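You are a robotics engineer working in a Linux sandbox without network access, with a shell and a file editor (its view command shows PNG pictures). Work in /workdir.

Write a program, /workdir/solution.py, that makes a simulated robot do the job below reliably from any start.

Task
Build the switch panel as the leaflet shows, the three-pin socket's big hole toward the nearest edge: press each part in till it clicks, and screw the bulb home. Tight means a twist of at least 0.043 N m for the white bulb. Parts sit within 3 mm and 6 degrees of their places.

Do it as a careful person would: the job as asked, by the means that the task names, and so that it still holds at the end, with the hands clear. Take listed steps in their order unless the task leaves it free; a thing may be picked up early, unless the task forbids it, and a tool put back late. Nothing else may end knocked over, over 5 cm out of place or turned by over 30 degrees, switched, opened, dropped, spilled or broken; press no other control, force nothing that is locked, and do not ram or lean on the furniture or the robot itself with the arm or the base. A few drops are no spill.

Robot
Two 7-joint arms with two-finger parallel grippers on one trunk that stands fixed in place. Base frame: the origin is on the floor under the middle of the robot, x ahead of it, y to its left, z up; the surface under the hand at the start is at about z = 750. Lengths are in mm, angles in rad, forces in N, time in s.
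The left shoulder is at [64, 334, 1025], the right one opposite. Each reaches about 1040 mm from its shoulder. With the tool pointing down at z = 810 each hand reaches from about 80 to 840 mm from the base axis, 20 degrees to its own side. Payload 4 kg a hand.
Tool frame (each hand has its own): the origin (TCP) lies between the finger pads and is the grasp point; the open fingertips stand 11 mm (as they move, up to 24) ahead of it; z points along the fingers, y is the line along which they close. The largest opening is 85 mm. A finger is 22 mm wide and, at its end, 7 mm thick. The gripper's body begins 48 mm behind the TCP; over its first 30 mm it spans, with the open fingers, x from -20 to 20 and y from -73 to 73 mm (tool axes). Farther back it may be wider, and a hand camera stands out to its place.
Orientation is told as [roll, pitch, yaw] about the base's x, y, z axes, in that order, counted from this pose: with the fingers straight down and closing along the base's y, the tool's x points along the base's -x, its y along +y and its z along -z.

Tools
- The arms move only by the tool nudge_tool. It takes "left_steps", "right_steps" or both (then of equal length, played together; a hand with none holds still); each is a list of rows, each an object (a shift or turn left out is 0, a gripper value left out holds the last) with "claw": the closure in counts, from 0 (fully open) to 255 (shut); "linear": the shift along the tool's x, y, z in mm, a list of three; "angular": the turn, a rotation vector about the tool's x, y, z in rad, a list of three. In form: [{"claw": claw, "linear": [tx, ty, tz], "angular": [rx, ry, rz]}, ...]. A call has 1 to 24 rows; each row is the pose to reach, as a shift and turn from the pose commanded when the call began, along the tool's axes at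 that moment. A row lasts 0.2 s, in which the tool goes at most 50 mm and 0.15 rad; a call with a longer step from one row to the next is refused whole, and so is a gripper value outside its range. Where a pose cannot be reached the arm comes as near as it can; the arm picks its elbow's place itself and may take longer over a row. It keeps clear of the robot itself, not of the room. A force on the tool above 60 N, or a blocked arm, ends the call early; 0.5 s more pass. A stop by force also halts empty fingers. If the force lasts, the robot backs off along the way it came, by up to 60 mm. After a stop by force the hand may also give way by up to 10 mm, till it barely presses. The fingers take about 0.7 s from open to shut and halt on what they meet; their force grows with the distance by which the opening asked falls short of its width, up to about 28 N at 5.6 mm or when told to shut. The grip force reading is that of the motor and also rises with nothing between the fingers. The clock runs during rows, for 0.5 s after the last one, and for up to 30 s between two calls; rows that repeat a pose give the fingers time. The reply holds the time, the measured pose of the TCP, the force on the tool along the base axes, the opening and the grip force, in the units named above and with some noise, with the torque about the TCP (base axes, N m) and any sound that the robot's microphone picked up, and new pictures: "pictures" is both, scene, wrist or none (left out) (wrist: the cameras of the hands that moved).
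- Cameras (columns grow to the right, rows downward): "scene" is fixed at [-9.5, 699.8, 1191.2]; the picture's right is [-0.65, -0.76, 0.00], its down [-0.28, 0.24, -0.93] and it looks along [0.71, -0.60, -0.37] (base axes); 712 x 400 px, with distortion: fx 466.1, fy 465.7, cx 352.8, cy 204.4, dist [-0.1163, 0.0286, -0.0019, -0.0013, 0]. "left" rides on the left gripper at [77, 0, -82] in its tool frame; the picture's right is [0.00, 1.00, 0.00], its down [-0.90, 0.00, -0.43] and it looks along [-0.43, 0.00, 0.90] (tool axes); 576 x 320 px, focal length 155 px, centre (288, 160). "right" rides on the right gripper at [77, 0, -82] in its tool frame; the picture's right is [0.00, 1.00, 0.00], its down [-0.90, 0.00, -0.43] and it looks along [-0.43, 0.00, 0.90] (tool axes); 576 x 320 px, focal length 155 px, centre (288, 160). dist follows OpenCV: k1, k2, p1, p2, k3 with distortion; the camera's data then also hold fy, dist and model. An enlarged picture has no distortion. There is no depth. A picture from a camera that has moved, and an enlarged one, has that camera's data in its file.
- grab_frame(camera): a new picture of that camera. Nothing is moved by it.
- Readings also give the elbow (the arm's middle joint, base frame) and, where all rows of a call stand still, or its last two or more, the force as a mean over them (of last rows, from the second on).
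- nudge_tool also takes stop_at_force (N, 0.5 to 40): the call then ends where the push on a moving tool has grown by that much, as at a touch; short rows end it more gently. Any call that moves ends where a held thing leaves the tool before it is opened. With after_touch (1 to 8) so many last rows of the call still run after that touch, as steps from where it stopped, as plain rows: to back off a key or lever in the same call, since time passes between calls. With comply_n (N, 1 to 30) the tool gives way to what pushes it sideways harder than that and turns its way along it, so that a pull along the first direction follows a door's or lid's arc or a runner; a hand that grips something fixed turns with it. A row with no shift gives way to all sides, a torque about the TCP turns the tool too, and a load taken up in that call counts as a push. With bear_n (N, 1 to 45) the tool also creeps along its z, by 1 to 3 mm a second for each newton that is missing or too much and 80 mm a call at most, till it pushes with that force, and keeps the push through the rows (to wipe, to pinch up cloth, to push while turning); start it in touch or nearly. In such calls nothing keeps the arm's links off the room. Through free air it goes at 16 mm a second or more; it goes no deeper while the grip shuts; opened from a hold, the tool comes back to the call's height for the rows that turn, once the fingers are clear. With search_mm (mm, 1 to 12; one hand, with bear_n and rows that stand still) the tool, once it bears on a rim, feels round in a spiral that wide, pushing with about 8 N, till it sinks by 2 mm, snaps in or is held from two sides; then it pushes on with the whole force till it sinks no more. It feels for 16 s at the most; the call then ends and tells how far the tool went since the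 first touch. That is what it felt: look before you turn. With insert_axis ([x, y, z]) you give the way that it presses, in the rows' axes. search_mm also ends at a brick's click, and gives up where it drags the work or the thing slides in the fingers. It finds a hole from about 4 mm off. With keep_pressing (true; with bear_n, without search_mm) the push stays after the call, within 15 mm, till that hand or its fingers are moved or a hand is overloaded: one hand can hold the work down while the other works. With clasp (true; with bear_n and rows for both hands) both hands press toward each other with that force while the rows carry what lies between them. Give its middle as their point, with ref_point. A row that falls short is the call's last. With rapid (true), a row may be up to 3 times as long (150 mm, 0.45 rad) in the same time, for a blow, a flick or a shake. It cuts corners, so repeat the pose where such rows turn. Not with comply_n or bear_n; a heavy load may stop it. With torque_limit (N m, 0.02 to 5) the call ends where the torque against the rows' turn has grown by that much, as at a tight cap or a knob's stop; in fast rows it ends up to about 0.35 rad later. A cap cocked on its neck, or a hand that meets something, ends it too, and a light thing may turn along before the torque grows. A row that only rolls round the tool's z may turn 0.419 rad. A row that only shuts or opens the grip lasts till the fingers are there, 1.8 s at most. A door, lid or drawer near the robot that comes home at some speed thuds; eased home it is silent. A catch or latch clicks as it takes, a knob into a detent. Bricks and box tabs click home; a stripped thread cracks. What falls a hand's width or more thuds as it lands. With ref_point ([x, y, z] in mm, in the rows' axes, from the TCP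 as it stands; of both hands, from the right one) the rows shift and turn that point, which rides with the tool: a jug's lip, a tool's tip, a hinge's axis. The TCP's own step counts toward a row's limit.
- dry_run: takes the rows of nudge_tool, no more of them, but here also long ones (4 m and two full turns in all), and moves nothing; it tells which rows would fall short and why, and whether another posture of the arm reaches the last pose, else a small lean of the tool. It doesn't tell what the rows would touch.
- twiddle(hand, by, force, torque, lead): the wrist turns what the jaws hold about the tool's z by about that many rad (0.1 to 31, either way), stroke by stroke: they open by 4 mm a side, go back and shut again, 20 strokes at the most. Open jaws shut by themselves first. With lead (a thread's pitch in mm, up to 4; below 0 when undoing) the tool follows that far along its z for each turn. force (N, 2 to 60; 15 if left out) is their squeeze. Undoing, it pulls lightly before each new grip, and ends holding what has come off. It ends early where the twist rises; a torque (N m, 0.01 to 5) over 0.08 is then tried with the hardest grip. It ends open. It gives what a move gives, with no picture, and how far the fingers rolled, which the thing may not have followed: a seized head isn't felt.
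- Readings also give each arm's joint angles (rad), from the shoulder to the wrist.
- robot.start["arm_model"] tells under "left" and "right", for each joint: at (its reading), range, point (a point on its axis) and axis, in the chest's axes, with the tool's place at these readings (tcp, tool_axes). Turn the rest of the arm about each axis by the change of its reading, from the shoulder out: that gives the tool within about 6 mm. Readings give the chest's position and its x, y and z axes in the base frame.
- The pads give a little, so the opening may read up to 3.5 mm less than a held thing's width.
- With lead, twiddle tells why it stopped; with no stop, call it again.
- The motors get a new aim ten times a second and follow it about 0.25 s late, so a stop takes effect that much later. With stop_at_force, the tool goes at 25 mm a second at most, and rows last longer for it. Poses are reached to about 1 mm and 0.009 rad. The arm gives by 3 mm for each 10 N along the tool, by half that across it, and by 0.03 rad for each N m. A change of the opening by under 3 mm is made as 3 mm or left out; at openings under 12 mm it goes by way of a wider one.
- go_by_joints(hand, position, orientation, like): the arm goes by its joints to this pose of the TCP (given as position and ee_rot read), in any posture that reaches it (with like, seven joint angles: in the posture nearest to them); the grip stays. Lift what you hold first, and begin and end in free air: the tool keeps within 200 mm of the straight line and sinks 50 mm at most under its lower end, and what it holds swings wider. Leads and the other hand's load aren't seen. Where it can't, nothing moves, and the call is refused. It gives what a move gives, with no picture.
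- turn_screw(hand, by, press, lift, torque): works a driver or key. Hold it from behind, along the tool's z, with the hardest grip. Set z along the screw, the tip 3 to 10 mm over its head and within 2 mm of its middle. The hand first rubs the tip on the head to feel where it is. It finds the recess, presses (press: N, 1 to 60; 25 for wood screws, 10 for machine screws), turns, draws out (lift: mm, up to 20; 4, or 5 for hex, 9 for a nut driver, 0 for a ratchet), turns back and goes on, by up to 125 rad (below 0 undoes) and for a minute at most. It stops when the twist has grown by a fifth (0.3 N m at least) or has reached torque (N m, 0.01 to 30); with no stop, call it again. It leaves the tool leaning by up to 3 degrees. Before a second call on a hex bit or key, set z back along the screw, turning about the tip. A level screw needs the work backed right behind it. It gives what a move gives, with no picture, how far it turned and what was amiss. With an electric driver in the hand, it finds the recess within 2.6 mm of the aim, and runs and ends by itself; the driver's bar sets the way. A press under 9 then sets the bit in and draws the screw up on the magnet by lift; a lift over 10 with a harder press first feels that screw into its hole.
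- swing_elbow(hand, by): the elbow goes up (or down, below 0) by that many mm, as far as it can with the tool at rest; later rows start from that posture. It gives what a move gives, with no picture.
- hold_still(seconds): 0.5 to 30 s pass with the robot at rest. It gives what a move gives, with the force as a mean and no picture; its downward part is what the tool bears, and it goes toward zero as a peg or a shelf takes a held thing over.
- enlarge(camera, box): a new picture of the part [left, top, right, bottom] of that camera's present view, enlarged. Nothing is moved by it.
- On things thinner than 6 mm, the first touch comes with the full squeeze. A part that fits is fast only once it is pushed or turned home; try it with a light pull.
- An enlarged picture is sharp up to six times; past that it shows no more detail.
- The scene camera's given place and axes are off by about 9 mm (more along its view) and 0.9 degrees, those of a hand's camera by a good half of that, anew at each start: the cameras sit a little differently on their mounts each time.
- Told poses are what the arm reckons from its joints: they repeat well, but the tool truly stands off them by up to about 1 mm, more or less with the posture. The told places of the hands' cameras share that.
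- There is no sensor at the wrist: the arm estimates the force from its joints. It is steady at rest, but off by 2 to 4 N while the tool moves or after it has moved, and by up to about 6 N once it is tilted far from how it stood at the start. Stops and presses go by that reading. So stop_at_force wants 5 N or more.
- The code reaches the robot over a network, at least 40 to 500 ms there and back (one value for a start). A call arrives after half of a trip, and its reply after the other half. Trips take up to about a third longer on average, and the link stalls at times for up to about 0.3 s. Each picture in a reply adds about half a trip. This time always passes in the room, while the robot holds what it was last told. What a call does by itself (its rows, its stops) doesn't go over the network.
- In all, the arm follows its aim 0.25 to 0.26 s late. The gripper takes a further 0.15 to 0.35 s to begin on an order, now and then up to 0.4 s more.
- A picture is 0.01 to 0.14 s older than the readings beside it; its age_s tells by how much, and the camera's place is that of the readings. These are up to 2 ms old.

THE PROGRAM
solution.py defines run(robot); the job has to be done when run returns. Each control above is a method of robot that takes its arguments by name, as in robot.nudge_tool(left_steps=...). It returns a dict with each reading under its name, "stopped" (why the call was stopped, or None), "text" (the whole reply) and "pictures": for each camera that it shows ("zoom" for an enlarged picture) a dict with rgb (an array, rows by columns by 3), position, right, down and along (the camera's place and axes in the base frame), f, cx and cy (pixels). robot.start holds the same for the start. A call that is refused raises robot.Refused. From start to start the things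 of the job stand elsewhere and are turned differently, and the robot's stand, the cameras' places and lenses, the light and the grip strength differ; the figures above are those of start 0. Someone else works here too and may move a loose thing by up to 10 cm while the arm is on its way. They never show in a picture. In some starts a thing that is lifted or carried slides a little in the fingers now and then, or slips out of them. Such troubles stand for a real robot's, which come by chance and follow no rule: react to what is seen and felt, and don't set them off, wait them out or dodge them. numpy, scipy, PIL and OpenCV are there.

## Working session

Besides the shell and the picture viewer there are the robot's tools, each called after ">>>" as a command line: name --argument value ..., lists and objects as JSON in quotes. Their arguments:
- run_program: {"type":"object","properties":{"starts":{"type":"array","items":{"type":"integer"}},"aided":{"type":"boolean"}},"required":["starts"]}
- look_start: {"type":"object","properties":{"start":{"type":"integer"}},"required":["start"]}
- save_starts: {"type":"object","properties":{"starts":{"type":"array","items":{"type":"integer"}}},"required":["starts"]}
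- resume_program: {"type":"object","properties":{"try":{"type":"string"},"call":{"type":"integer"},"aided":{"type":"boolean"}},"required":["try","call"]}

Start 0 reads:
time: 0.0
left_position: [490.4, 338.7, 1082.3]
left_ee_rot: [0.0, 0.0, 0.0]
left_force: [0.0, 0.0, 0.0]
left_moment: [0.0, 0.0, 0.0]
left_grip_width: 85.2
left_grip_force: 0.1
left_joint angles: [0.726, 0.426, 1.161, 1.429, -0.389, 1.534, -2.728]
left_elbow: [200.2, 218.0, 1404.9]
right_position: [433.2, -154.9, 1067.1]
right_ee_rot: [-0.002, -0.005, 0.003]
right_force: [0.0, 0.0, 0.0]
right_moment: [0.0, 0.0, 0.0]
right_grip_width: 85.2
right_grip_force: 0.1
right_joint angles: [-0.103, 0.33, -0.756, 1.487, 0.23, 1.412, 2.484]
right_elbow: [191.1, -350.9, 1424.0]
chest position: [0.1, -0.1, 1024.8]
chest axes: [[1.0, 0.0, 0.0], [0.0, 1.0, 0.0], [0.0, 0.0, 1.0]]
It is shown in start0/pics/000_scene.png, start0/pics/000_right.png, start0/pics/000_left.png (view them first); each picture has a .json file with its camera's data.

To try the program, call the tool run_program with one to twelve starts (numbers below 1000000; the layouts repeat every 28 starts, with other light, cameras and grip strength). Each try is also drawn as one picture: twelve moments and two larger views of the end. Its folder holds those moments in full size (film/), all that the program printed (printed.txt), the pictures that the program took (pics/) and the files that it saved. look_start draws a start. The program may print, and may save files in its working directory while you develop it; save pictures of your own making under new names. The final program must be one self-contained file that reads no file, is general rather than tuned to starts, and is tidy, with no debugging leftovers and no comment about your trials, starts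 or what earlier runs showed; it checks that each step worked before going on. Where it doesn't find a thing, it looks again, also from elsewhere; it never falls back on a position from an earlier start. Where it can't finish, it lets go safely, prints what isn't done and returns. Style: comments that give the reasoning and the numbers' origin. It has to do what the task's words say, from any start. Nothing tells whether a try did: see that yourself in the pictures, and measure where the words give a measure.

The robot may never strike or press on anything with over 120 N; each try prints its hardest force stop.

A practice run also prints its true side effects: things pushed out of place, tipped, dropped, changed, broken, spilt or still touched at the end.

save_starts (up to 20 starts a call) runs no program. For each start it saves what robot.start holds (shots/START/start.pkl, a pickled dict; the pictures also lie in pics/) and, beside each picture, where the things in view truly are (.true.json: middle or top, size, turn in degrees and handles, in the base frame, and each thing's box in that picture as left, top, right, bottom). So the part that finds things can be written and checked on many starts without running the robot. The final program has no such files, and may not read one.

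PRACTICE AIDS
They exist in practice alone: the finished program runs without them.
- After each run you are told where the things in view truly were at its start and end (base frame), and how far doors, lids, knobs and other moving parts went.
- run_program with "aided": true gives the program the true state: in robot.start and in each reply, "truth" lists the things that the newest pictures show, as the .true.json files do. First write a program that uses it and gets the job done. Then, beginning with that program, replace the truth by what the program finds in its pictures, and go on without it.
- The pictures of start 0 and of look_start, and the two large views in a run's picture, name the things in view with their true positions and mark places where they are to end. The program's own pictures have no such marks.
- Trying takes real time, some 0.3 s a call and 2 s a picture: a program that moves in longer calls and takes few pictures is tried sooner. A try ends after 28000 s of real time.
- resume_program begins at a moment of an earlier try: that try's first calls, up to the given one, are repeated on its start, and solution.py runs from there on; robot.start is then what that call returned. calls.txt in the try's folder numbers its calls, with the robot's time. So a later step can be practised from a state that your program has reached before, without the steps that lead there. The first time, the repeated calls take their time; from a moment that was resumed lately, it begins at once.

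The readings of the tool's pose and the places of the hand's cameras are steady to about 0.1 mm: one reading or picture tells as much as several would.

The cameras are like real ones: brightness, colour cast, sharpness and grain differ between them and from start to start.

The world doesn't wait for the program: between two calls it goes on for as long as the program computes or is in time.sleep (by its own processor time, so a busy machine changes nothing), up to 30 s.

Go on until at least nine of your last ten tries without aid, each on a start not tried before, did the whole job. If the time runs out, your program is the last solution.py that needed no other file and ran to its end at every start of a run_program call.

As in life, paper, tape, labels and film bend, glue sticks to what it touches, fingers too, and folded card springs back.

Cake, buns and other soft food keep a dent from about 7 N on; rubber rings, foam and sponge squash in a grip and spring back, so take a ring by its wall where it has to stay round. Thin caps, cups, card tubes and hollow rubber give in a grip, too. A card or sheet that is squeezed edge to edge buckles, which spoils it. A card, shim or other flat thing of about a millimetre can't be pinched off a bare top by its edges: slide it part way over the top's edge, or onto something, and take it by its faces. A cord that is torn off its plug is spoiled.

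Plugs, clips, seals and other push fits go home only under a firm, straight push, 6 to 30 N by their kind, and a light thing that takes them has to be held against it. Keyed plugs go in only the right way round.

```bash
cd /workdir; ls -laR . | head -50; cat start0/pics/*.json; nproc; free -g
```

```text
.:
total 16
drwxr-xr-x  4 agent agent 4096 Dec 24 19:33 .
drwxr-xr-x 22 root  root  4096 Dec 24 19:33 ..
drwxr-xr-x  2 agent agent 4096 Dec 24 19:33 pics
drwxr-xr-x  3 agent agent 4096 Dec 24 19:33 start0

./pics:
total 8
drwxr-xr-x 2 agent agent 4096 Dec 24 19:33 .
drwxr-xr-x 4 agent agent 4096 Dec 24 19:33 ..

./start0:
total 12
drwxr-xr-x 3 agent agent 4096 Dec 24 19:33 .
drwxr-xr-x 4 agent agent 4096 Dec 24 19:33 ..
drwxr-xr-x 2 agent agent 4096 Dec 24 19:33 pics

./start0/pics:
total 932
drwxr-xr-x 2 agent agent   4096 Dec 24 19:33 .
drwxr-xr-x 3 agent agent   4096 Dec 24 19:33 ..
-rw-r--r-- 1 agent agent    193 Jan  1  1970 000_left.json
-rw-r--r-- 1 agent agent 282222 Jan  1  1970 000_left.png
-rw-r--r-- 1 agent agent    194 Jan  1  1970 000_right.json
-rw-r--r-- 1 agent agent 269624 Jan  1  1970 000_right.png
-rw-r--r-- 1 agent agent    275 Jan  1  1970 000_scene.json
-rw-r--r-- 1 agent agent 379496 Jan  1  1970 000_scene.png
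{"position": [413.7, 338.1, 1163.2], "right": [-0.0011, 1.0, 0.0002], "down": [0.9029, 0.0008, 0.4299], "along": [0.4299, 0.0007, -0.9029], "f": 155.4, "cx": 288.0, "cy": 160.0, "age_s": 0.102}{"position": [356.1, -154.6, 1148.0], "right": [-0.0048, 1.0, -0.0014], "down": [0.9012, 0.005, 0.4335], "along": [0.4335, 0.0008, -0.9012], "f": 155.4, "cx": 288.0, "cy": 160.0, "age_s": 0.111}{"position": [-9.5, 699.8, 1191.2], "right": [-0.6473, -0.7622, 0.0], "down": [-0.2817, 0.2393, -0.9292], "along": [0.7082, -0.6015, -0.3696], "f": 466.1, "cx": 352.8, "cy": 204.4, "fy": 465.7, "dist": [-0.1163, 0.0286, -0.0019, -0.0013, 0], "model": "radial", "age_s": 0.11}2
               total        used        free      shared  buff/cache   available
Mem:               3           0           3           0           0           3
Swap:              0           0           0
```

View /workdir/start0/pics/000_scene.png

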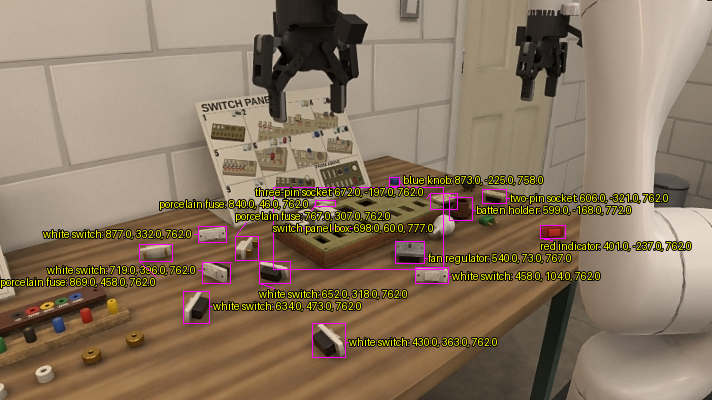

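View /workdir/start0/pics/000_right.png

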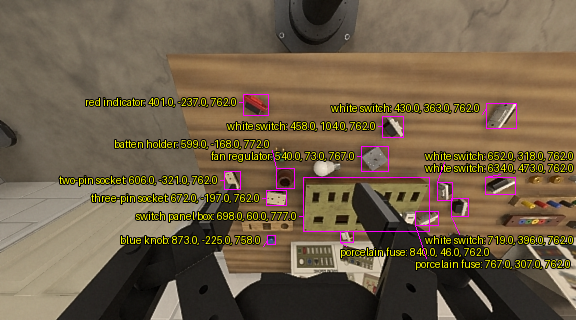

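View /workdir/start0/pics/000_left.png

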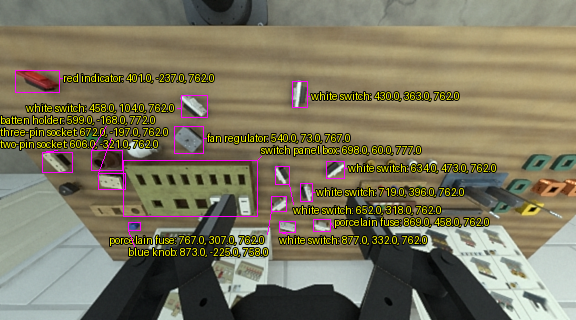

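>>> save_starts --starts '[0,1,2,3,4,5,6,7,8,9,10,11,12,13]'

```text
shots/0: start.pkl, pics/000_scene.true.json, pics/000_right.true.json, pics/000_left.true.json
shots/1: start.pkl, pics/000_scene.true.json, pics/000_right.true.json, pics/000_left.true.json
shots/2: start.pkl, pics/000_scene.true.json, pics/000_right.true.json, pics/000_left.true.json
shots/3: start.pkl, pics/000_scene.true.json, pics/000_right.true.json, pics/000_left.true.json
shots/4: start.pkl, pics/000_scene.true.json, pics/000_right.true.json, pics/000_left.true.json
shots/5: start.pkl, pics/000_scene.true.json, pics/000_right.true.json, pics/000_left.true.json
shots/6: start.pkl, pics/000_scene.true.json, pics/000_right.true.json, pics/000_left.true.json
shots/7: start.pkl, pics/000_scene.true.json, pics/000_right.true.json, pics/000_left.true.json
shots/8: start.pkl, pics/000_scene.true.json, pics/000_right.true.json, pics/000_left.true.json
shots/9: start.pkl, pics/000_scene.true.json, pics/000_right.true.json, pics/000_left.true.json
shots/10: start.pkl, pics/000_scene.true.json, pics/000_right.true.json, pics/000_left.true.json
shots/11: start.pkl, pics/000_scene.true.json, pics/000_right.true.json, pics/000_left.true.json
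shots/12: start.pkl, pics/000_scene.true.json, pics/000_right.true.json, pics/000_left.true.json
shots/13: start.pkl, pics/000_scene.true.json, pics/000_right.true.json, pics/000_left.true.json
```

```bash
cd /workdir; ls -R shots | head -40; for f in shots/0/pics/*.true.json; do echo $f; cat $f; echo; done; python3 -V; pip list 2>/dev/null
```

```text
shots:
0
1
10
11
12
13
2
3
4
5
6
7
8
9

shots/0:
pics
start.pkl

shots/0/pics:
000_left.json
000_left.png
000_left.true.json
000_right.json
000_right.png
000_right.true.json
000_scene.json
000_scene.png
000_scene.true.json

shots/1:
pics
start.pkl

shots/1/pics:
000_left.json
000_left.png
000_left.true.json
000_right.json
shots/0/pics/000_left.true.json
{"time_s": 0.0, "things": [{"name": "switch panel box", "centre": [698.0, 60.0, 777.0], "size": [340.0, 180.0, 55.0], "yaw": -90.0, "tilt": 0, "foot_top_z": [750.0, 805.0], "box": [123, 160, 257, 216]}, {"name": "white switch", "centre": [458.0, 104.0, 762.0], "size": [24.0, 57.0, 30.0], "yaw": -46.0, "tilt": 80, "foot_top_z": [747.0, 776.0], "box": [181, 95, 207, 117]}, {"name": "white switch", "centre": [719.0, 396.0, 762.0], "size": [24.0, 57.0, 30.0], "yaw": -73.0, "tilt": 80, "foot_top_z": [747.0, 776.0], "box": [300, 183, 312, 201]}, {"name": "white switch", "centre": [634.0, 473.0, 762.0], "size": [24.0, 57.0, 30.0], "yaw": -135.0, "tilt": 80, "foot_top_z": [747.0, 776.0], "box": [326, 161, 344, 178]}, {"name": "white switch", "centre": [877.0, 332.0, 762.0], "size": [24.0, 57.0, 30.0], "yaw": -20.0, "tilt": 80, "foot_top_z": [747.0, 776.0], "box": [279, 221, 295, 232]}, {"name": "white switch", "centre": [430.0, 363.0, 762.0], "size": [24.0, 57.0, 30.0], "yaw": 84.0, "tilt": 80, "foot_top_z": [747.0, 776.0], "box": [292, 81, 307, 107]}, {"name": "white switch", "centre":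 [652.0, 318.0, 762.0], "size": [24.0, 57.0, 30.0], "yaw": 116.0, "tilt": 80, "foot_top_z": [747.0, 776.0], "box": [275, 166, 289, 184]}, {"name": "porcelain fuse", "centre": [840.0, 46.0, 762.0], "size": [24.0, 60.0, 34.0], "yaw": -67.0, "tilt": 90, "foot_top_z": [750.0, 774.0]}, {"name": "porcelain fuse", "centre": [767.0, 307.0, 762.0], "size": [24.0, 60.0, 34.0], "yaw": 42.0, "tilt": 90, "foot_top_z": [750.0, 774.0], "box": [271, 196, 286, 211]}, {"name": "porcelain fuse", "centre": [869.0, 458.0, 762.0], "size": [24.0, 60.0, 34.0], "yaw": -20.0, "tilt": 90, "foot_top_z": [750.0, 774.0], "box": [313, 219, 330, 231]}, {"name": "red indicator", "centre": [401.0, -237.0, 762.0], "size": [24.0, 57.0, 29.0], "yaw": -31.0, "tilt": 80, "foot_top_z": [747.0, 776.0], "box": [15, 70, 59, 92]}, {"name": "two-pin socket", "centre": [606.0, -321.0, 762.0], "size": [24.0, 57.0, 24.0], "yaw": 104.0, "tilt": 0, "foot_top_z": [750.0, 774.0], "box": [42, 152, 72, 172]}, {"name": "three-pin socket", "centre": [672.0, -197.0, 762.0], "size": [40.0, 57.0, 24.0], "yaw": 169.0, "tilt": 0, "foot_top_z": [750.0, 774.0], "box": [98, 173, 125, 189]}, {"name": "fan regulator", "centre": [540.0, 73.0, 767.0], "size": [48.0, 57.0, 35.0], "yaw": -48.0, "tilt": 0, "foot_top_z": [750.0, 785.0], "box": [174, 126, 203, 153]}, {"name": "batten holder", "centre": [599.0, -168.0, 772.0], "size": [54.0, 54.0, 44.0], "yaw": 82.0, "tilt": 0, "foot_top_z": [750.0, 794.0], "box": [91, 150, 122, 170]}, {"name": "blue knob", "centre": [873.0, -225.0, 758.0], "size": [28.0, 28.0, 17.0], "yaw": -101.0, "tilt": 0, "foot_top_z": [750.0, 767.0], "box": [128, 222, 140, 230]}]}
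shots/0/pics/000_right.true.json
{"time_s": 0.0, "things": [{"name": "switch panel box", "centre": [698.0, 60.0, 777.0], "size": [340.0, 180.0, 55.0], "yaw": -90.0, "tilt": 0, "foot_top_z": [750.0, 805.0], "box": [303, 177, 429, 231]}, {"name": "white switch", "centre": [458.0, 104.0, 762.0], "size": [24.0, 57.0, 30.0], "yaw": -46.0, "tilt": 80, "foot_top_z": [747.0, 776.0], "box": [382, 116, 403, 137]}, {"name": "white switch", "centre": [719.0, 396.0, 762.0], "size": [24.0, 57.0, 30.0], "yaw": -73.0, "tilt": 80, "foot_top_z": [747.0, 776.0], "box": [451, 198, 468, 216]}, {"name": "white switch", "centre": [634.0, 473.0, 762.0], "size": [24.0, 57.0, 30.0], "yaw": -135.0, "tilt": 80, "foot_top_z": [747.0, 776.0], "box": [485, 177, 515, 194]}, {"name": "white switch", "centre": [877.0, 332.0, 762.0], "size": [24.0, 57.0, 30.0], "yaw": -20.0, "tilt": 80, "foot_top_z": [747.0, 776.0]}, {"name": "white switch", "centre": [430.0, 363.0, 762.0], "size": [24.0, 57.0, 30.0], "yaw": 84.0, "tilt": 80, "foot_top_z": [747.0, 776.0], "box": [486, 103, 516, 128]}, {"name": "white switch", "centre": [652.0, 318.0, 762.0], "size": [24.0, 57.0, 30.0], "yaw": 116.0, "tilt": 80, "foot_top_z": [747.0, 776.0], "box": [437, 182, 452, 200]}, {"name": "porcelain fuse", "centre": [840.0, 46.0, 762.0], "size": [24.0, 60.0, 34.0], "yaw": -67.0, "tilt": 90, "foot_top_z": [750.0, 774.0], "box": [340, 231, 353, 242]}, {"name": "porcelain fuse", "centre": [767.0, 307.0, 762.0], "size": [24.0, 60.0, 34.0], "yaw": 42.0, "tilt": 90, "foot_top_z": [750.0, 774.0], "box": [415, 211, 438, 225]}, {"name": "porcelain fuse", "centre": [869.0, 458.0, 762.0], "size": [24.0, 60.0, 34.0], "yaw": -20.0, "tilt": 90, "foot_top_z": [750.0, 774.0]}, {"name": "red indicator", "centre": [401.0, -237.0, 762.0], "size": [24.0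, 57.0, 29.0], "yaw": -31.0, "tilt": 80, "foot_top_z": [747.0, 776.0], "box": [243, 94, 268, 115]}, {"name": "two-pin socket", "centre": [606.0, -321.0, 762.0], "size": [24.0, 57.0, 24.0], "yaw": 104.0, "tilt": 0, "foot_top_z": [750.0, 774.0], "box": [224, 171, 240, 189]}, {"name": "three-pin socket", "centre": [672.0, -197.0, 762.0], "size": [40.0, 57.0, 24.0], "yaw": 169.0, "tilt": 0, "foot_top_z": [750.0, 774.0], "box": [266, 190, 286, 205]}, {"name": "fan regulator", "centre": [540.0, 73.0, 767.0], "size": [48.0, 57.0, 35.0], "yaw": -48.0, "tilt": 0, "foot_top_z": [750.0, 785.0], "box": [361, 146, 388, 171]}, {"name": "batten holder", "centre": [599.0, -168.0, 772.0], "size": [54.0, 54.0, 44.0], "yaw": 82.0, "tilt": 0, "foot_top_z": [750.0, 794.0], "box": [276, 168, 294, 188]}, {"name": "blue knob", "centre": [873.0, -225.0, 758.0], "size": [28.0, 28.0, 17.0], "yaw": -101.0, "tilt": 0, "foot_top_z": [750.0, 767.0], "box": [267, 235, 275, 244]}]}
shots/0/pics/000_scene.true.json
{"time_s": 0.0, "things": [{"name": "switch panel box", "centre": [698.0, 60.0, 777.0], "size": [340.0, 180.0, 55.0], "yaw": -90.0, "tilt": 0, "foot_top_z": [750.0, 805.0], "box": [273, 187, 443, 269]}, {"name": "white switch", "centre": [458.0, 104.0, 762.0], "size": [24.0, 57.0, 30.0], "yaw": -46.0, "tilt": 80, "foot_top_z": [747.0, 776.0], "box": [415, 267, 448, 283]}, {"name": "white switch", "centre": [719.0, 396.0, 762.0], "size": [24.0, 57.0, 30.0], "yaw": -73.0, "tilt": 80, "foot_top_z": [747.0, 776.0], "box": [202, 262, 230, 283]}, {"name": "white switch", "centre": [634.0, 473.0, 762.0], "size": [24.0, 57.0, 30.0], "yaw": -135.0, "tilt": 80, "foot_top_z": [747.0, 776.0], "box": [183, 291, 209, 323]}, {"name": "white switch", "centre": [877.0, 332.0, 762.0], "size": [24.0, 57.0, 30.0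], "yaw": -20.0, "tilt": 80, "foot_top_z": [747.0, 776.0], "box": [198, 226, 226, 242]}, {"name": "white switch", "centre": [430.0, 363.0, 762.0], "size": [24.0, 57.0, 30.0], "yaw": 84.0, "tilt": 80, "foot_top_z": [747.0, 776.0], "box": [312, 323, 345, 357]}, {"name": "white switch", "centre": [652.0, 318.0, 762.0], "size": [24.0, 57.0, 30.0], "yaw": 116.0, "tilt": 80, "foot_top_z": [747.0, 776.0], "box": [259, 261, 290, 283]}, {"name": "porcelain fuse", "centre": [840.0, 46.0, 762.0], "size": [24.0, 60.0, 34.0], "yaw": -67.0, "tilt": 90, "foot_top_z": [750.0, 774.0], "box": [315, 200, 335, 206]}, {"name": "porcelain fuse", "centre": [767.0, 307.0, 762.0], "size": [24.0, 60.0, 34.0], "yaw": 42.0, "tilt": 90, "foot_top_z": [750.0, 774.0], "box": [235, 236, 258, 260]}, {"name": "porcelain fuse", "centre": [869.0, 458.0, 762.0], "size": [24.0, 60.0, 34.0], "yaw": -20.0, "tilt": 90, "foot_top_z": [750.0, 774.0], "box": [139, 244, 172, 261]}, {"name": "red indicator", "centre": [401.0, -237.0, 762.0], "size": [24.0, 57.0, 29.0], "yaw": -31.0, "tilt": 80, "foot_top_z": [747.0, 776.0], "box": [540, 225, 565, 238]}, {"name": "two-pin socket", "centre": [606.0, -321.0, 762.0], "size": [24.0, 57.0, 24.0], "yaw": 104.0, "tilt": 0, "foot_top_z": [750.0, 774.0], "box": [482, 189, 506, 203]}, {"name": "three-pin socket", "centre": [672.0, -197.0, 762.0], "size": [40.0, 57.0, 24.0], "yaw": 169.0, "tilt": 0, "foot_top_z": [750.0, 774.0], "box": [430, 193, 457, 209]}, {"name": "fan regulator", "centre": [540.0, 73.0, 767.0], "size": [48.0, 57.0, 35.0], "yaw": -48.0, "tilt": 0, "foot_top_z": [750.0, 785.0], "box": [395, 241, 424, 263]}, {"name": "batten holder", "centre": [599.0, -168.0, 772.0], "size": [54.0, 54.0, 44.0], "yaw": 82.0, "tilt": 0, "foot_top_z": [750.0, 794.0], "box": [449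, 197, 472, 220]}, {"name": "blue knob", "centre": [873.0, -225.0, 758.0], "size": [28.0, 28.0, 17.0], "yaw": -101.0, "tilt": 0, "foot_top_z": [750.0, 767.0], "box": [389, 177, 399, 186]}]}
Python 3.13.15
```

>>> save_starts --starts '[14,15,16,17,18,19,20,21,22,23,24,25,26,27]'

```text
shots/14: start.pkl, pics/000_scene.true.json, pics/000_right.true.json, pics/000_left.true.json
shots/15: start.pkl, pics/000_scene.true.json, pics/000_right.true.json, pics/000_left.true.json
shots/16: start.pkl, pics/000_scene.true.json, pics/000_right.true.json, pics/000_left.true.json
shots/17: start.pkl, pics/000_scene.true.json, pics/000_right.true.json, pics/000_left.true.json
shots/18: start.pkl, pics/000_scene.true.json, pics/000_right.true.json, pics/000_left.true.json
shots/19: start.pkl, pics/000_scene.true.json, pics/000_right.true.json, pics/000_left.true.json
shots/20: start.pkl, pics/000_scene.true.json, pics/000_right.true.json, pics/000_left.true.json
shots/21: start.pkl, pics/000_scene.true.json, pics/000_right.true.json, pics/000_left.true.json
shots/22: start.pkl, pics/000_scene.true.json, pics/000_right.true.json, pics/000_left.true.json
shots/23: start.pkl, pics/000_scene.true.json, pics/000_right.true.json, pics/000_left.true.json
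shots/24: start.pkl, pics/000_scene.true.json, pics/000_right.true.json, pics/000_left.true.json
shots/25: start.pkl, pics/000_scene.true.json, pics/000_right.true.json, pics/000_left.true.json
shots/26: start.pkl, pics/000_scene.true.json, pics/000_right.true.json, pics/000_left.true.json
shots/27: start.pkl, pics/000_scene.true.json, pics/000_right.true.json, pics/000_left.true.json
```

```bash
cd /workdir; python3 -c "
import numpy, scipy, cv2, PIL
print(numpy.__version__, scipy.__version__, cv2.__version__, PIL.__version__)
import pickle
s=pickle.load(open('shots/0/start.pkl','rb'))
for k,v in s.items():
    if k=='pictures':
        for c,p in v.items(): print(c,{a:(b if a!='rgb' else b.shape) for a,b in p.items()})
    else: print(k,':',v)
"; python3 -c "help('modules')" 2>/dev/null | tr -s ' \n' ' ' | head -c 5000; which gcc g++ cc
```

```text
2.3.5 1.16.1 4.12.0 12.3.0
stopped : None
text : time: 0.0
left_position: [490.4, 338.7, 1082.3]
left_ee_rot: [0.0, 0.0, 0.0]
left_force: [0.0, 0.0, 0.0]
left_moment: [0.0, 0.0, 0.0]
left_grip_width: 85.2
left_grip_force: 0.1
left_joint angles: [0.726, 0.426, 1.161, 1.429, -0.389, 1.534, -2.728]
left_elbow: [200.2, 218.0, 1404.9]
right_position: [433.2, -154.9, 1067.1]
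right_ee_rot: [-0.002, -0.005, 0.003]
right_force: [0.0, 0.0, 0.0]
right_moment: [0.0, 0.0, 0.0]
right_grip_width: 85.2
right_grip_force: 0.1
right_joint angles: [-0.103, 0.33, -0.756, 1.487, 0.23, 1.412, 2.484]
right_elbow: [191.1, -350.9, 1424.0]
chest position: [0.1, -0.1, 1024.8]
chest axes: [[1.0, 0.0, 0.0], [0.0, 1.0, 0.0], [0.0, 0.0, 1.0]]
time : 0.0
left_position : [490.4, 338.7, 1082.3]
left_ee_rot : [0.0, 0.0, 0.0]
left_force : [0.0, 0.0, 0.0]
left_moment : [0.0, 0.0, 0.0]
left_grip_width : 85.2
left_grip_force : 0.1
left_joint angles : [0.726, 0.426, 1.161, 1.429, -0.389, 1.534, -2.728]
left_elbow : [200.2, 218.0, 1404.9]
right_position : [433.2, -154.9, 1067.1]
right_ee_rot : [-0.002, -0.005, 0.003]
right_force : [0.0, 0.0, 0.0]
right_moment : [0.0, 0.0, 0.0]
right_grip_width : 85.2
right_grip_force : 0.1
right_joint angles : [-0.103, 0.33, -0.756, 1.487, 0.23, 1.412, 2.484]
right_elbow : [191.1, -350.9, 1424.0]
chest position : [0.1, -0.1, 1024.8]
chest axes : [[1.0, 0.0, 0.0], [0.0, 1.0, 0.0], [0.0, 0.0, 1.0]]
scene {'position': array([  -9.5,  699.8, 1191.2]), 'right': array([-0.6473, -0.7622,  0.    ]), 'down': array([-0.2817,  0.2393, -0.9292]), 'along': array([ 0.7082, -0.6015, -0.3696]), 'f': 466.1, 'cx': 352.8, 'cy': 204.4, 'fy': 465.7, 'dist': array([-0.1163,  0.0286, -0.0019, -0.0013,  0.    ]), 'model': 'radial', 'age_s': 0.11, 'rgb': (400, 712, 3)}
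right {'position': array([ 356.1, -154.6, 1148. ]), 'right': array([-0.0048,  1.    , -0.0014]), 'down': array([0.9012, 0.005 , 0.4335]), 'along': array([ 4.335e-01,  8.000e-04, -9.012e-01]), 'f': 155.4, 'cx': 288.0, 'cy': 160.0, 'age_s': 0.111, 'rgb': (320, 576, 3)}
left {'position': array([ 413.7,  338.1, 1163.2]), 'right': array([-1.1e-03,  1.0e+00,  2.0e-04]), 'down': array([9.029e-01, 8.000e-04, 4.299e-01]), 'along': array([ 4.299e-01,  7.000e-04, -9.029e-01]), 'f': 155.4, 'cx': 288.0, 'cy': 160.0, 'age_s': 0.102, 'rgb': (320, 576, 3)}
arm_model : {'left': {'at': [0.72536, 0.42656, 1.16012, 1.42995, -0.38921, 1.53467, -2.72812], 'range': [[-3.05433, 3.05433], [-2.19911, 2.19911], [-3.05433, 3.05433], [0.03491, 2.53073], [-3.05433, 3.05433], [-2.04204, 2.04204], [-3.05433, 3.05433]], 'point': [[60.0, 330.0, -128.4], [63.6, 334.0, 0.0], [132.9, 281.0, 191.5], [200.3, 217.9, 380.7], [393.3, 296.2, 370.8], [490.3, 338.7, 367.0], [490.4, 338.5, 199.5]], 'axis': [[0.0, 0.0, -1.0], [0.6635, 0.7482, 0.0], [0.3095, -0.2745, 0.9104], [-0.3597, 0.8525, 0.3793], [0.9149, 0.402, -0.0358], [-0.4023, 0.9155, 0.0001], [0.0004, 0.0002, -1.0]], 'slides': [False, False, False, False, False, False, False], 'tcp': [490.5, 338.6, 57.5], 'tool_axes': [[-1.0, -0.0005, -0.0004], [-0.0005, 1.0, 0.0002], [0.0004, 0.0002, -1.0]]}, 'right': {'at': [-0.10228, 0.32987, -0.7559, 1.48737, 0.23091, 1.41162, 2.48325], 'range': [[-3.05433, 3.05433], [-2.19911, 2.19911], [-3.05433, 3.05433], [0.03491, 2.53073], [-3.05433, 3.05433], [-2.04204, 2.04204], [-3.05433, 3.05433]], 'point': [[60.0, -330.0, -128.4], [59.5, -335.3, 0.0], [126.6, -348.6, 199.0], [190.7, -350.6, 399.5], [349.5, -219.0, 368.4], [431.9, -154.5, 351.9], [432.5, -154.6, 184.4]], 'axis': [[0.0, 0.0, 1.0], [0.1021, 0.9948, 0.0], [-0.3222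, 0.0331, -0.9461], [-0.5712, 0.7901, 0.2222], [-0.7791, -0.6072, 0.1561], [-0.6152, 0.7884, -0.0039], [-0.0044, 0.0015, 1.0]], 'slides': [False, False, False, False, False, False, False], 'tcp': [433.2, -154.9, 42.4], 'tool_axes': [[-1.0, -0.0044, -0.0044], [-0.0043, 1.0, -0.0015], [0.0044, -0.0015, -1.0]]}}
 Please wait a moment while I gather a list of all available modules... OpenGL _stat fcntl readline PIL _statistics filecmp reprlib __future__ _string fileinput resource __hello__ _strptime fnmatch rlcompleter __phello__ _struct fractions robot_link _abc _suggestions fsspec runpy _aix_support _symtable ftplib sched _android_support _sysconfig functools scipy _apple_support _sysconfigdata__linux_x86_64-linux-gnu gc secrets _ast _testbuffer genericpath select _asyncio _testcapi getopt selectors _bisect _testclinic getpass shelve _blake2 _testclinic_limited gettext shlex _bz2 _testexternalinspection glfw shutil _codecs _testimportmultiple glob signal _codecs_cn _testinternalcapi graphlib site _codecs_hk _testlimitedcapi grp smtplib _codecs_iso2022 _testmultiphase gzip socket _codecs_jp _testsinglephase hashlib socketserver _codecs_kr _thread heapq sqlite3 _codecs_tw _threading_local hmac sre_compile _collections _tokenize html sre_constants _collections_abc _tracemalloc http sre_parse _colorize _typing idlelib ssl _compat_pickle _uuid imaplib stat _compression _warnings importlib statistics _contextvars _weakref importlib_resources string _csv _weakrefset inspect stringprep _ctypes _xxtestfuzz io struct _ctypes_test _zoneinfo ipaddress subprocess _curses abc itertools symtable _curses_panel absl json sys _datetime antigravity keyword sysconfig _dbm argparse linecache syslog _decimal array locale tabnanny _elementtree ast logging tarfile _functools asyncio lzma tempfile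 _gdbm atexit mailbox termios _hashlib base64 marshal test _heapq bdb math textwrap _imp binascii mimetypes this _interpchannels bisect mmap threading _interpqueues builtins modulefinder time _interpreters bz2 mujoco timeit _io cProfile multiprocessing tkinter _ios_support calendar netrc token _json cmath ntpath tokenize _locale cmd nturl2path tomllib _lsprof code numbers trace _lzma codecs numpy traceback _markupbase codeop opcode tracemalloc _md5 collections operator tty _multibytecodec colorsys optparse turtle _multiprocessing compileall os turtledemo _opcode concurrent pathlib types _opcode_metadata configparser pdb typing _operator contextlib pickle typing_extensions _osx_support contextvars pickletools unicodedata _pickle copy pkgutil unittest _posixshmem copyreg platform urllib _posixsubprocess csv plistlib uuid _py_abc ctypes poplib venv _pydatetime curses posix warnings _pydecimal cv2 posixpath wave _pyio dataclasses pprint weakref _pylong datetime profile webbrowser _pyrepl dbm pstats wsgiref _queue decimal pty xml _random difflib pwd xmlrpc _sha1 dis py_compile xxlimited _sha2 doctest pyclbr xxlimited_35 _sha3 email pydoc xxsubtype _signal encodings pydoc_data zipapp _sitebuiltins ensurepip pyexpat zipfile _socket enum queue zipimport _sqlite3 errno quopri zipp _sre etils random zlib _ssl faulthandler re zoneinfo Enter any module name to get more help. Or, type "modules spam" to search for modules whose name or summary contain the string "spam". which: no gcc in (/usr/local/sbin:/usr/local/bin:/usr/sbin:/usr/bin:/sbin:/bin)
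which: no g++ in (/usr/local/sbin:/usr/local/bin:/usr/sbin:/usr/bin:/sbin:/bin)
which: no cc in (/usr/local/sbin:/usr/local/bin:/usr/sbin:/usr/bin:/sbin:/bin)
```

```bash
cd /workdir; mkdir -p dev view; cat > dev/summ.py <<'E'
import json,pickle,collections
for s in range(28):
    T={}
    for c in ['scene','left','right']:
        for t in json.load(open(f'shots/{s}/pics/000_{c}.true.json'))['things']:
            T[(t['name'],tuple(t['centre']))]=t
    st=pickle.load(open(f'shots/{s}/start.pkl','rb'))
    print('==',s,st['left_position'],st['right_position'],st['chest position'],st['pictures']['scene']['position'], st['pictures']['left']['f'],st['pictures']['right']['f'])
    for t in T.values():
        print('   ',t['name'],[int(x) for x in t['centre']],[int(x) for x in t['size']],int(t['yaw']),t['tilt'],{k:v for k,v in t.items() if k not in('name','centre','size','yaw','tilt','box','foot_top_z')} or '')
E
python3 dev/summ.py > dev/summ.txt; head -120 dev/summ.txt; grep -A1 == dev/summ.txt | grep -v '^--'
```

```text
== 0 [490.4, 338.7, 1082.3] [433.2, -154.9, 1067.1] [0.1, -0.1, 1024.8] [  -9.5  699.8 1191.2] 155.4 155.4
    switch panel box [698, 60, 777] [340, 180, 55] -90 0 
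    white switch [458, 104, 762] [24, 57, 30] -46 80 
    white switch [719, 396, 762] [24, 57, 30] -73 80 
    white switch [634, 473, 762] [24, 57, 30] -135 80 
    white switch [877, 332, 762] [24, 57, 30] -20 80 
    white switch [430, 363, 762] [24, 57, 30] 84 80 
    white switch [652, 318, 762] [24, 57, 30] 116 80 
    porcelain fuse [840, 46, 762] [24, 60, 34] -67 90 
    porcelain fuse [767, 307, 762] [24, 60, 34] 42 90 
    porcelain fuse [869, 458, 762] [24, 60, 34] -20 90 
    red indicator [401, -237, 762] [24, 57, 29] -31 80 
    two-pin socket [606, -321, 762] [24, 57, 24] 104 0 
    three-pin socket [672, -197, 762] [40, 57, 24] 169 0 
    fan regulator [540, 73, 767] [48, 57, 35] -48 0 
    batten holder [599, -168, 772] [54, 54, 44] 82 0 
    blue knob [873, -225, 758] [28, 28, 17] -101 0 
== 1 [498.5, 217.0, 1004.5] [480.8, -254.4, 1057.1] [0.1, 0.1, 1024.8] [ 278.2 -946.5 1271.2] 155.4 155.4
    switch panel box [598, -40, 777] [340, 180, 55] -90 0 
    white switch [424, -47, 762] [24, 57, 30] -159 80 
    white switch [734, 167, 762] [24, 57, 30] -107 80 
    white switch [392, 50, 762] [24, 57, 30] -80 80 
    white switch [569, 202, 762] [24, 57, 30] 48 80 
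    white switch [580, 309, 762] [24, 57, 30] 176 80 
    white switch [511, 338, 762] [24, 57, 30] 96 80 
    porcelain fuse [742, 9, 762] [24, 60, 34] 42 90 
    porcelain fuse [839, 263, 762] [24, 60, 34] -38 90 
    porcelain fuse [737, 254, 762] [24, 60, 34] -43 90 
    red indicator [412, -245, 762] [24, 57, 29] -108 80 
    two-pin socket [461, -168, 762] [24, 57, 24] -80 0 
    three-pin socket [363, -369, 762] [40, 57, 24] -137 0 
    fan regulator [738, -153, 767] [48, 57, 35] -120 0 
    batten holder [452, -331, 772] [54, 54, 44] -96 0 
    blue knob [573, -339, 758] [28, 28, 17] -28 0 
== 2 [509.2, 190.9, 1008.8] [476.7, -261.1, 1016.7] [0.1, 0.0, 1024.8] [ 314.6  944.5 1084.6] 155.4 155.4
    switch panel box [598, 10, 777] [340, 180, 55] -90 0 
    white switch [599, 243, 762] [24, 57, 30] -57 80 
    white switch [389, 421, 762] [24, 57, 30] 121 80 
    white switch [730, 234, 762] [24, 57, 30] 104 80 
    white switch [438, 225, 762] [24, 57, 30] -90 80 
    white switch [387, 49, 762] [24, 57, 30] 152 80 
    white switch [741, 421, 762] [24, 57, 30] 169 80 
    porcelain fuse [739, 29, 762] [24, 60, 34] 61 90 
    porcelain fuse [377, 153, 762] [24, 60, 34] 151 90 
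    porcelain fuse [543, 368, 762] [24, 60, 34] -28 90 
    red indicator [464, -172, 762] [24, 57, 29] 162 80 
    two-pin socket [353, -357, 762] [24, 57, 24] -174 0 
    three-pin socket [329, -114, 762] [40, 57, 24] -67 0 
    fan regulator [712, -436, 767] [48, 57, 35] -163 0 
    batten holder [879, -279, 772] [54, 54, 44] -35 0 
    blue knob [750, -140, 758] [28, 28, 17] -111 0 
== 3 [445.2, 116.5, 1085.2] [543.7, -352.2, 1002.3] [0.1, -0.0, 1024.8] [  35.7 -892.4 1321.1] 155.4 155.4
    switch panel box [598, -90, 777] [340, 180, 55] -90 0 
    white switch [368, -17, 762] [24, 57, 30] -124 80 
    white switch [325, 82, 762] [24, 57, 30] 159 80 
    white switch [397, 225, 762] [24, 57, 30] -66 80 
    white switch [817, 256, 762] [24, 57, 30] 31 80 
    white switch [648, 151, 762] [24, 57, 30] -127 80 
    white switch [528, 132, 762] [24, 57, 30] 133 80 
    porcelain fuse [625, 365, 762] [24, 60, 34] 156 90 
    porcelain fuse [597, 244, 762] [24, 60, 34] 166 90 
    porcelain fuse [734, 185, 762] [24, 60, 34] 107 90 
    red indicator [291, -185, 762] [24, 57, 29] -161 80 
    two-pin socket [466, -90, 762] [24, 57, 24] 143 0 
    three-pin socket [327, -479, 762] [40, 57, 24] -8 0 
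    fan regulator [604, -307, 767] [48, 57, 35] -93 0 
    batten holder [581, -446, 772] [54, 54, 44] 58 0 
    blue knob [713, -512, 758] [28, 28, 17] 142 0 
== 4 [538.2, 77.8, 1027.3] [517.5, -405.5, 1039.3] [0.1, 0.1, 1024.9] [  98.1 1051.6 1454.6] 155.4 155.4
    switch panel box [598, -90, 777] [340, 180, 55] -90 0 
    white switch [461, -72, 762] [24, 57, 30] -16 80 
    white switch [342, 102, 762] [24, 57, 30] -13 80 
    white switch [760, 324, 762] [24, 57, 30] -58 80 
    white switch [420, 49, 762] [24, 57, 30] 116 80 
    white switch [504, 253, 762] [24, 57, 30] -170 80 
    white switch [522, 184, 762] [24, 57, 30] 114 80 
    porcelain fuse [551, 341, 762] [24, 60, 34] 139 90 
    porcelain fuse [597, 195, 762] [24, 60, 34] -10 90 
    porcelain fuse [753, 174, 762] [24, 60, 34] 57 90 
    red indicator [356, -135, 762] [24, 57, 29] 107 80 
    two-pin socket [504, -497, 762] [24, 57, 24] -95 0 
    three-pin socket [847, -374, 762] [40, 57, 24] -18 0 
    fan regulator [741, -169, 767] [48, 57, 35] 121 0 
    batten holder [496, -348, 772] [54, 54, 44] 158 0 
    blue knob [385, -70, 758] [28, 28, 17] -163 0 
== 5 [526.6, 311.2, 1030.0] [537.8, -78.5, 1002.7] [-0.2, 0.1, 1024.8] [ 378.1  990.6 1079.2] 155.4 155.4
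    switch panel box [648, 60, 777] [340, 180, 55] -90 0 
    white switch [599, 278, 762] [24, 57, 30] -158 80 
    white switch [546, 367, 762] [24, 57, 30] -54 80 
    white switch [691, 424, 762] [24, 57, 30] -109 80 
    white switch [862, 360, 762] [24, 57, 30] 146 80 
    white switch [521, 459, 762] [24, 57, 30] 135 80 
    white switch [782, 198, 762] [24, 57, 30] -26 80 
    porcelain fuse [508, 209, 762] [24, 60, 34] 111 90 
    porcelain fuse [408, 361, 762] [24, 60, 34] 36 90 
    porcelain fuse [695, 316, 762] [24, 60, 34] -64 90 
    red indicator [732, -369, 762] [24, 57, 29] -57 80 
    two-pin socket [673, -256, 762] [24, 57, 24] 170 0 
    three-pin socket [512, 8, 762] [40, 57, 24] 5 0 
    fan regulator [876, -267, 767] [48, 57, 35] -178 0 
    batten holder [468, -225, 772] [54, 54, 44] 124 0 
    blue knob [782, 47, 758] [28, 28, 17] 133 0 
== 6 [509.5, 189.2, 1047.7] [483.4, -248.2, 1006.8] [0.1, 0.0, 1025.0] [ 190.8  864.7 1303.5] 155.4 155.4
    switch panel box [588, 51, 777] [340, 180, 55] -91 0 
    white switch [393, 94, 762] [24, 57, 30] -171 80 
    white switch [671, 366, 762] [24, 57, 30] 177 80 
    white switch [439, 181, 762] [24, 57, 30] 76 80 
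    white switch [741, -11, 762] [24, 57, 30] 1 80 
    white switch [730, 183, 762] [24, 57, 30] -153 80 
    white switch [556, 460, 762] [24, 57, 30] -102 80 
    porcelain fuse [704, 282, 762] [24, 60, 34] 155 90 
    porcelain fuse [603, 362, 762] [24, 60, 34] 77 90 
    porcelain fuse [557, 280, 762] [24, 60, 34] 93 90 
    red indicator [751, -302, 762] [24, 57, 29] 153 80 
    two-pin socket [753, -99, 762] [24, 57, 24] 47 0 
    three-pin socket [416, -320, 762] [40, 57, 24] 4 0 
    fan regulator [578, -188, 767] [48, 57, 35] 74 0 
    batten holder [675, -383, 772] [54, 54, 44] -153 0 
    blue knob [461, 91, 758] [28, 28, 17] 104 0 
== 7 [437.2, 143.0, 1073.6] [481.7, -252.1, 1038.4] [-0.0, -0.1, 1024.9] [ 300.9  842.2 1313.7] 155.4 155.4
== 0 [490.4, 338.7, 1082.3] [433.2, -154.9, 1067.1] [0.1, -0.1, 1024.8] [  -9.5  699.8 1191.2] 155.4 155.4
    switch panel box [698, 60, 777] [340, 180, 55] -90 0 
== 1 [498.5, 217.0, 1004.5] [480.8, -254.4, 1057.1] [0.1, 0.1, 1024.8] [ 278.2 -946.5 1271.2] 155.4 155.4
    switch panel box [598, -40, 777] [340, 180, 55] -90 0 
== 2 [509.2, 190.9, 1008.8] [476.7, -261.1, 1016.7] [0.1, 0.0, 1024.8] [ 314.6  944.5 1084.6] 155.4 155.4
    switch panel box [598, 10, 777] [340, 180, 55] -90 0 
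== 3 [445.2, 116.5, 1085.2] [543.7, -352.2, 1002.3] [0.1, -0.0, 1024.8] [  35.7 -892.4 1321.1] 155.4 155.4
    switch panel box [598, -90, 777] [340, 180, 55] -90 0 
== 4 [538.2, 77.8, 1027.3] [517.5, -405.5, 1039.3] [0.1, 0.1, 1024.9] [  98.1 1051.6 1454.6] 155.4 155.4
    switch panel box [598, -90, 777] [340, 180, 55] -90 0 
== 5 [526.6, 311.2, 1030.0] [537.8, -78.5, 1002.7] [-0.2, 0.1, 1024.8] [ 378.1  990.6 1079.2] 155.4 155.4
    switch panel box [648, 60, 777] [340, 180, 55] -90 0 
== 6 [509.5, 189.2, 1047.7] [483.4, -248.2, 1006.8] [0.1, 0.0, 1025.0] [ 190.8  864.7 1303.5] 155.4 155.4
    switch panel box [588, 51, 777] [340, 180, 55] -91 0 
== 7 [437.2, 143.0, 1073.6] [481.7, -252.1, 1038.4] [-0.0, -0.1, 1024.9] [ 300.9  842.2 1313.7] 155.4 155.4
    switch panel box [443, -24, 777] [340, 180, 55] 84 0 
== 8 [509.3, 189.4, 1034.9] [499.3, -215.0, 1061.7] [-0.1, 0.0, 1024.8] [ 140.1 -751.1 1296.4] 155.4 155.4
    switch panel box [578, -49, 777] [340, 180, 55] -88 0 
== 9 [438.4, 138.7, 1056.0] [497.3, -218.6, 1026.1] [-0.0, -0.0, 1024.9] [ 349.3 -959.3 1263.7] 155.4 155.4
    switch panel box [659, 2, 777] [340, 180, 55] -90 0 
== 10 [421.4, 183.4, 1094.3] [431.0, -160.4, 1093.2] [-0.1, -0.0, 1024.7] [ 139.4  811.9 1203.1] 155.4 155.4
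    switch panel box [643, 2, 777] [340, 180, 55] -98 0 
== 11 [454.1, 74.2, 1107.0] [474.4, -265.0, 1081.2] [-0.0, -0.1, 1024.8] [ -12.1 -879.  1175.4] 155.4 155.4
    switch panel box [429, -32, 777] [340, 180, 55] 166 0 
== 12 [518.1, 163.9, 1035.6] [490.6, -234.3, 1064.0] [0.1, 0.0, 1024.7] [ 248.3 -923.  1250.3] 155.4 155.4
    switch panel box [629, -37, 777] [340, 180, 55] -81 0 
== 13 [437.3, 141.4, 1107.9] [487.9, -240.0, 1017.1] [-0.0, 0.3, 1024.8] [ 107.3  803.6 1168.4] 155.4 155.4
    switch panel box [605, -23, 777] [340, 180, 55] -92 0 
== 14 [459.1, 290.9, 1059.2] [441.3, -129.2, 1049.8] [0.0, -0.1, 1024.8] [  226.9 -1104.   1460.1] 155.4 155.4
    switch panel box [648, 60, 777] [340, 180, 55] -90 0 
== 15 [498.9, 215.7, 1039.3] [407.5, -213.7, 1103.6] [0.0, 0.1, 1025.0] [ 133.   856.3 1148.2] 155.4 155.4
    switch panel box [598, 10, 777] [340, 180, 55] -90 0 
== 16 [465.8, 279.0, 1022.7] [440.0, -133.5, 1044.0] [-0.1, -0.2, 1024.7] [ 223.   864.9 1197.9] 155.4 155.4
    switch panel box [505, 76, 777] [340, 180, 55] -172 0 
== 17 [415.3, 197.2, 1071.2] [439.6, -135.4, 1058.6] [-0.1, -0.1, 1024.8] [  24.8 1020.8 1375.3] 155.4 155.4
    switch panel box [598, -40, 777] [340, 180, 55] -90 0 
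== 18 [443.4, 122.0, 1094.7] [466.7, -278.0, 1065.0] [-0.0, 0.0, 1024.8] [  81.5  837.4 1262.4] 155.4 155.4
    switch panel box [648, -40, 777] [340, 180, 55] -90 0 
== 19 [512.6, 181.4, 1015.2] [464.9, -281.6, 1038.3] [0.0, -0.0, 1025.0] [  77.6 -830.2 1273.3] 155.4 155.4
    switch panel box [484, -16, 777] [340, 180, 55] 74 0 
== 20 [503.2, 204.6, 1044.7] [486.1, -243.0, 1038.4] [0.2, -0.1, 1024.7] [ 312.6  861.7 1326.6] 155.4 155.4
    switch panel box [648, 10, 777] [340, 180, 55] -90 0 
== 21 [423.5, 179.4, 1094.4] [489.4, -236.9, 1011.5] [0.1, 0.0, 1024.9] [  44.4 -798.9 1131.9] 155.4 155.4
    switch panel box [598, 10, 777] [340, 180, 55] -90 0 
== 22 [418.1, 190.5, 1074.1] [416.0, -196.6, 1103.4] [-0.0, 0.1, 1024.6] [ 169.9 -784.6 1104.4] 155.4 155.4
    switch panel box [566, 91, 777] [340, 180, 55] -90 0 
== 23 [512.0, 182.7, 1011.1] [496.6, -299.2, 1063.4] [-0.1, 0.1, 1024.9] [  93.2  810.6 1311.3] 155.4 155.4
    switch panel box [598, 60, 777] [340, 180, 55] -90 0 
== 24 [427.1, 170.9, 1095.7] [522.2, -151.8, 1024.4] [-0.1, 0.0, 1024.8] [  16.1  749.5 1258.3] 155.4 155.4
    switch panel box [648, -40, 777] [340, 180, 55] -90 0 
== 25 [416.6, 195.2, 1088.3] [525.8, -136.6, 1020.8] [0.1, -0.2, 1024.9] [ 150.7 -788.3 1077.9] 155.4 155.4
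    switch panel box [557, 94, 777] [340, 180, 55] -18 0 
== 26 [543.1, -1.1, 1066.2] [470.4, -473.9, 1014.9] [0.0, 0.1, 1024.7] [  105.2 -1321.4  1319.4] 155.4 155.4
    switch panel box [598, -90, 777] [340, 180, 55] -90 0 
== 27 [445.1, 116.7, 1072.6] [491.5, -232.6, 1029.0] [0.1, -0.0, 1024.8] [  31.7  807.2 1207.6] 155.4 155.4
    switch panel box [461, -7, 777] [340, 180, 55] 19 0 
```

```bash
cd /workdir; cat > dev/mont.py <<'E'
import sys,cv2,numpy as np
def mont(files,cols,out,scale=1.0,labels=None):
    ims=[cv2.imread(f) if isinstance(f,str) else f for f in files]
    ims=[cv2.resize(i,None,fx=scale,fy=scale,interpolation=cv2.INTER_CUBIC if scale>1 else cv2.INTER_AREA) for i in ims]
    h=max(i.shape[0] for i in ims);w=max(i.shape[1] for i in ims)
    rows=(len(ims)+cols-1)//cols
    M=np.zeros((rows*h,cols*w,3),np.uint8)
    for k,i in enumerate(ims):
        i=i.copy()
        if labels: cv2.putText(i,str(labels[k]),(4,16),0,0.55,(0,255,255),1,cv2.LINE_AA)
        M[k//cols*h:k//cols*h+i.shape[0],k%cols*w:k%cols*w+i.shape[1]]=i
    cv2.imwrite(out,M)
if __name__=='__main__':
    fs=sys.argv[4:]
    mont(fs,int(sys.argv[2]),sys.argv[1],float(sys.argv[3]),[f.split('/')[-1][:-4] for f in fs])
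E
python3 -c "
import sys;sys.path.insert(0,'dev')
from mont import mont
mont([f'shots/{s}/pics/000_{c}.png' for s in range(1,5) for c in ['scene','left','right']],3,'view/a.png',0.9)"
```

```text
(no output)
```

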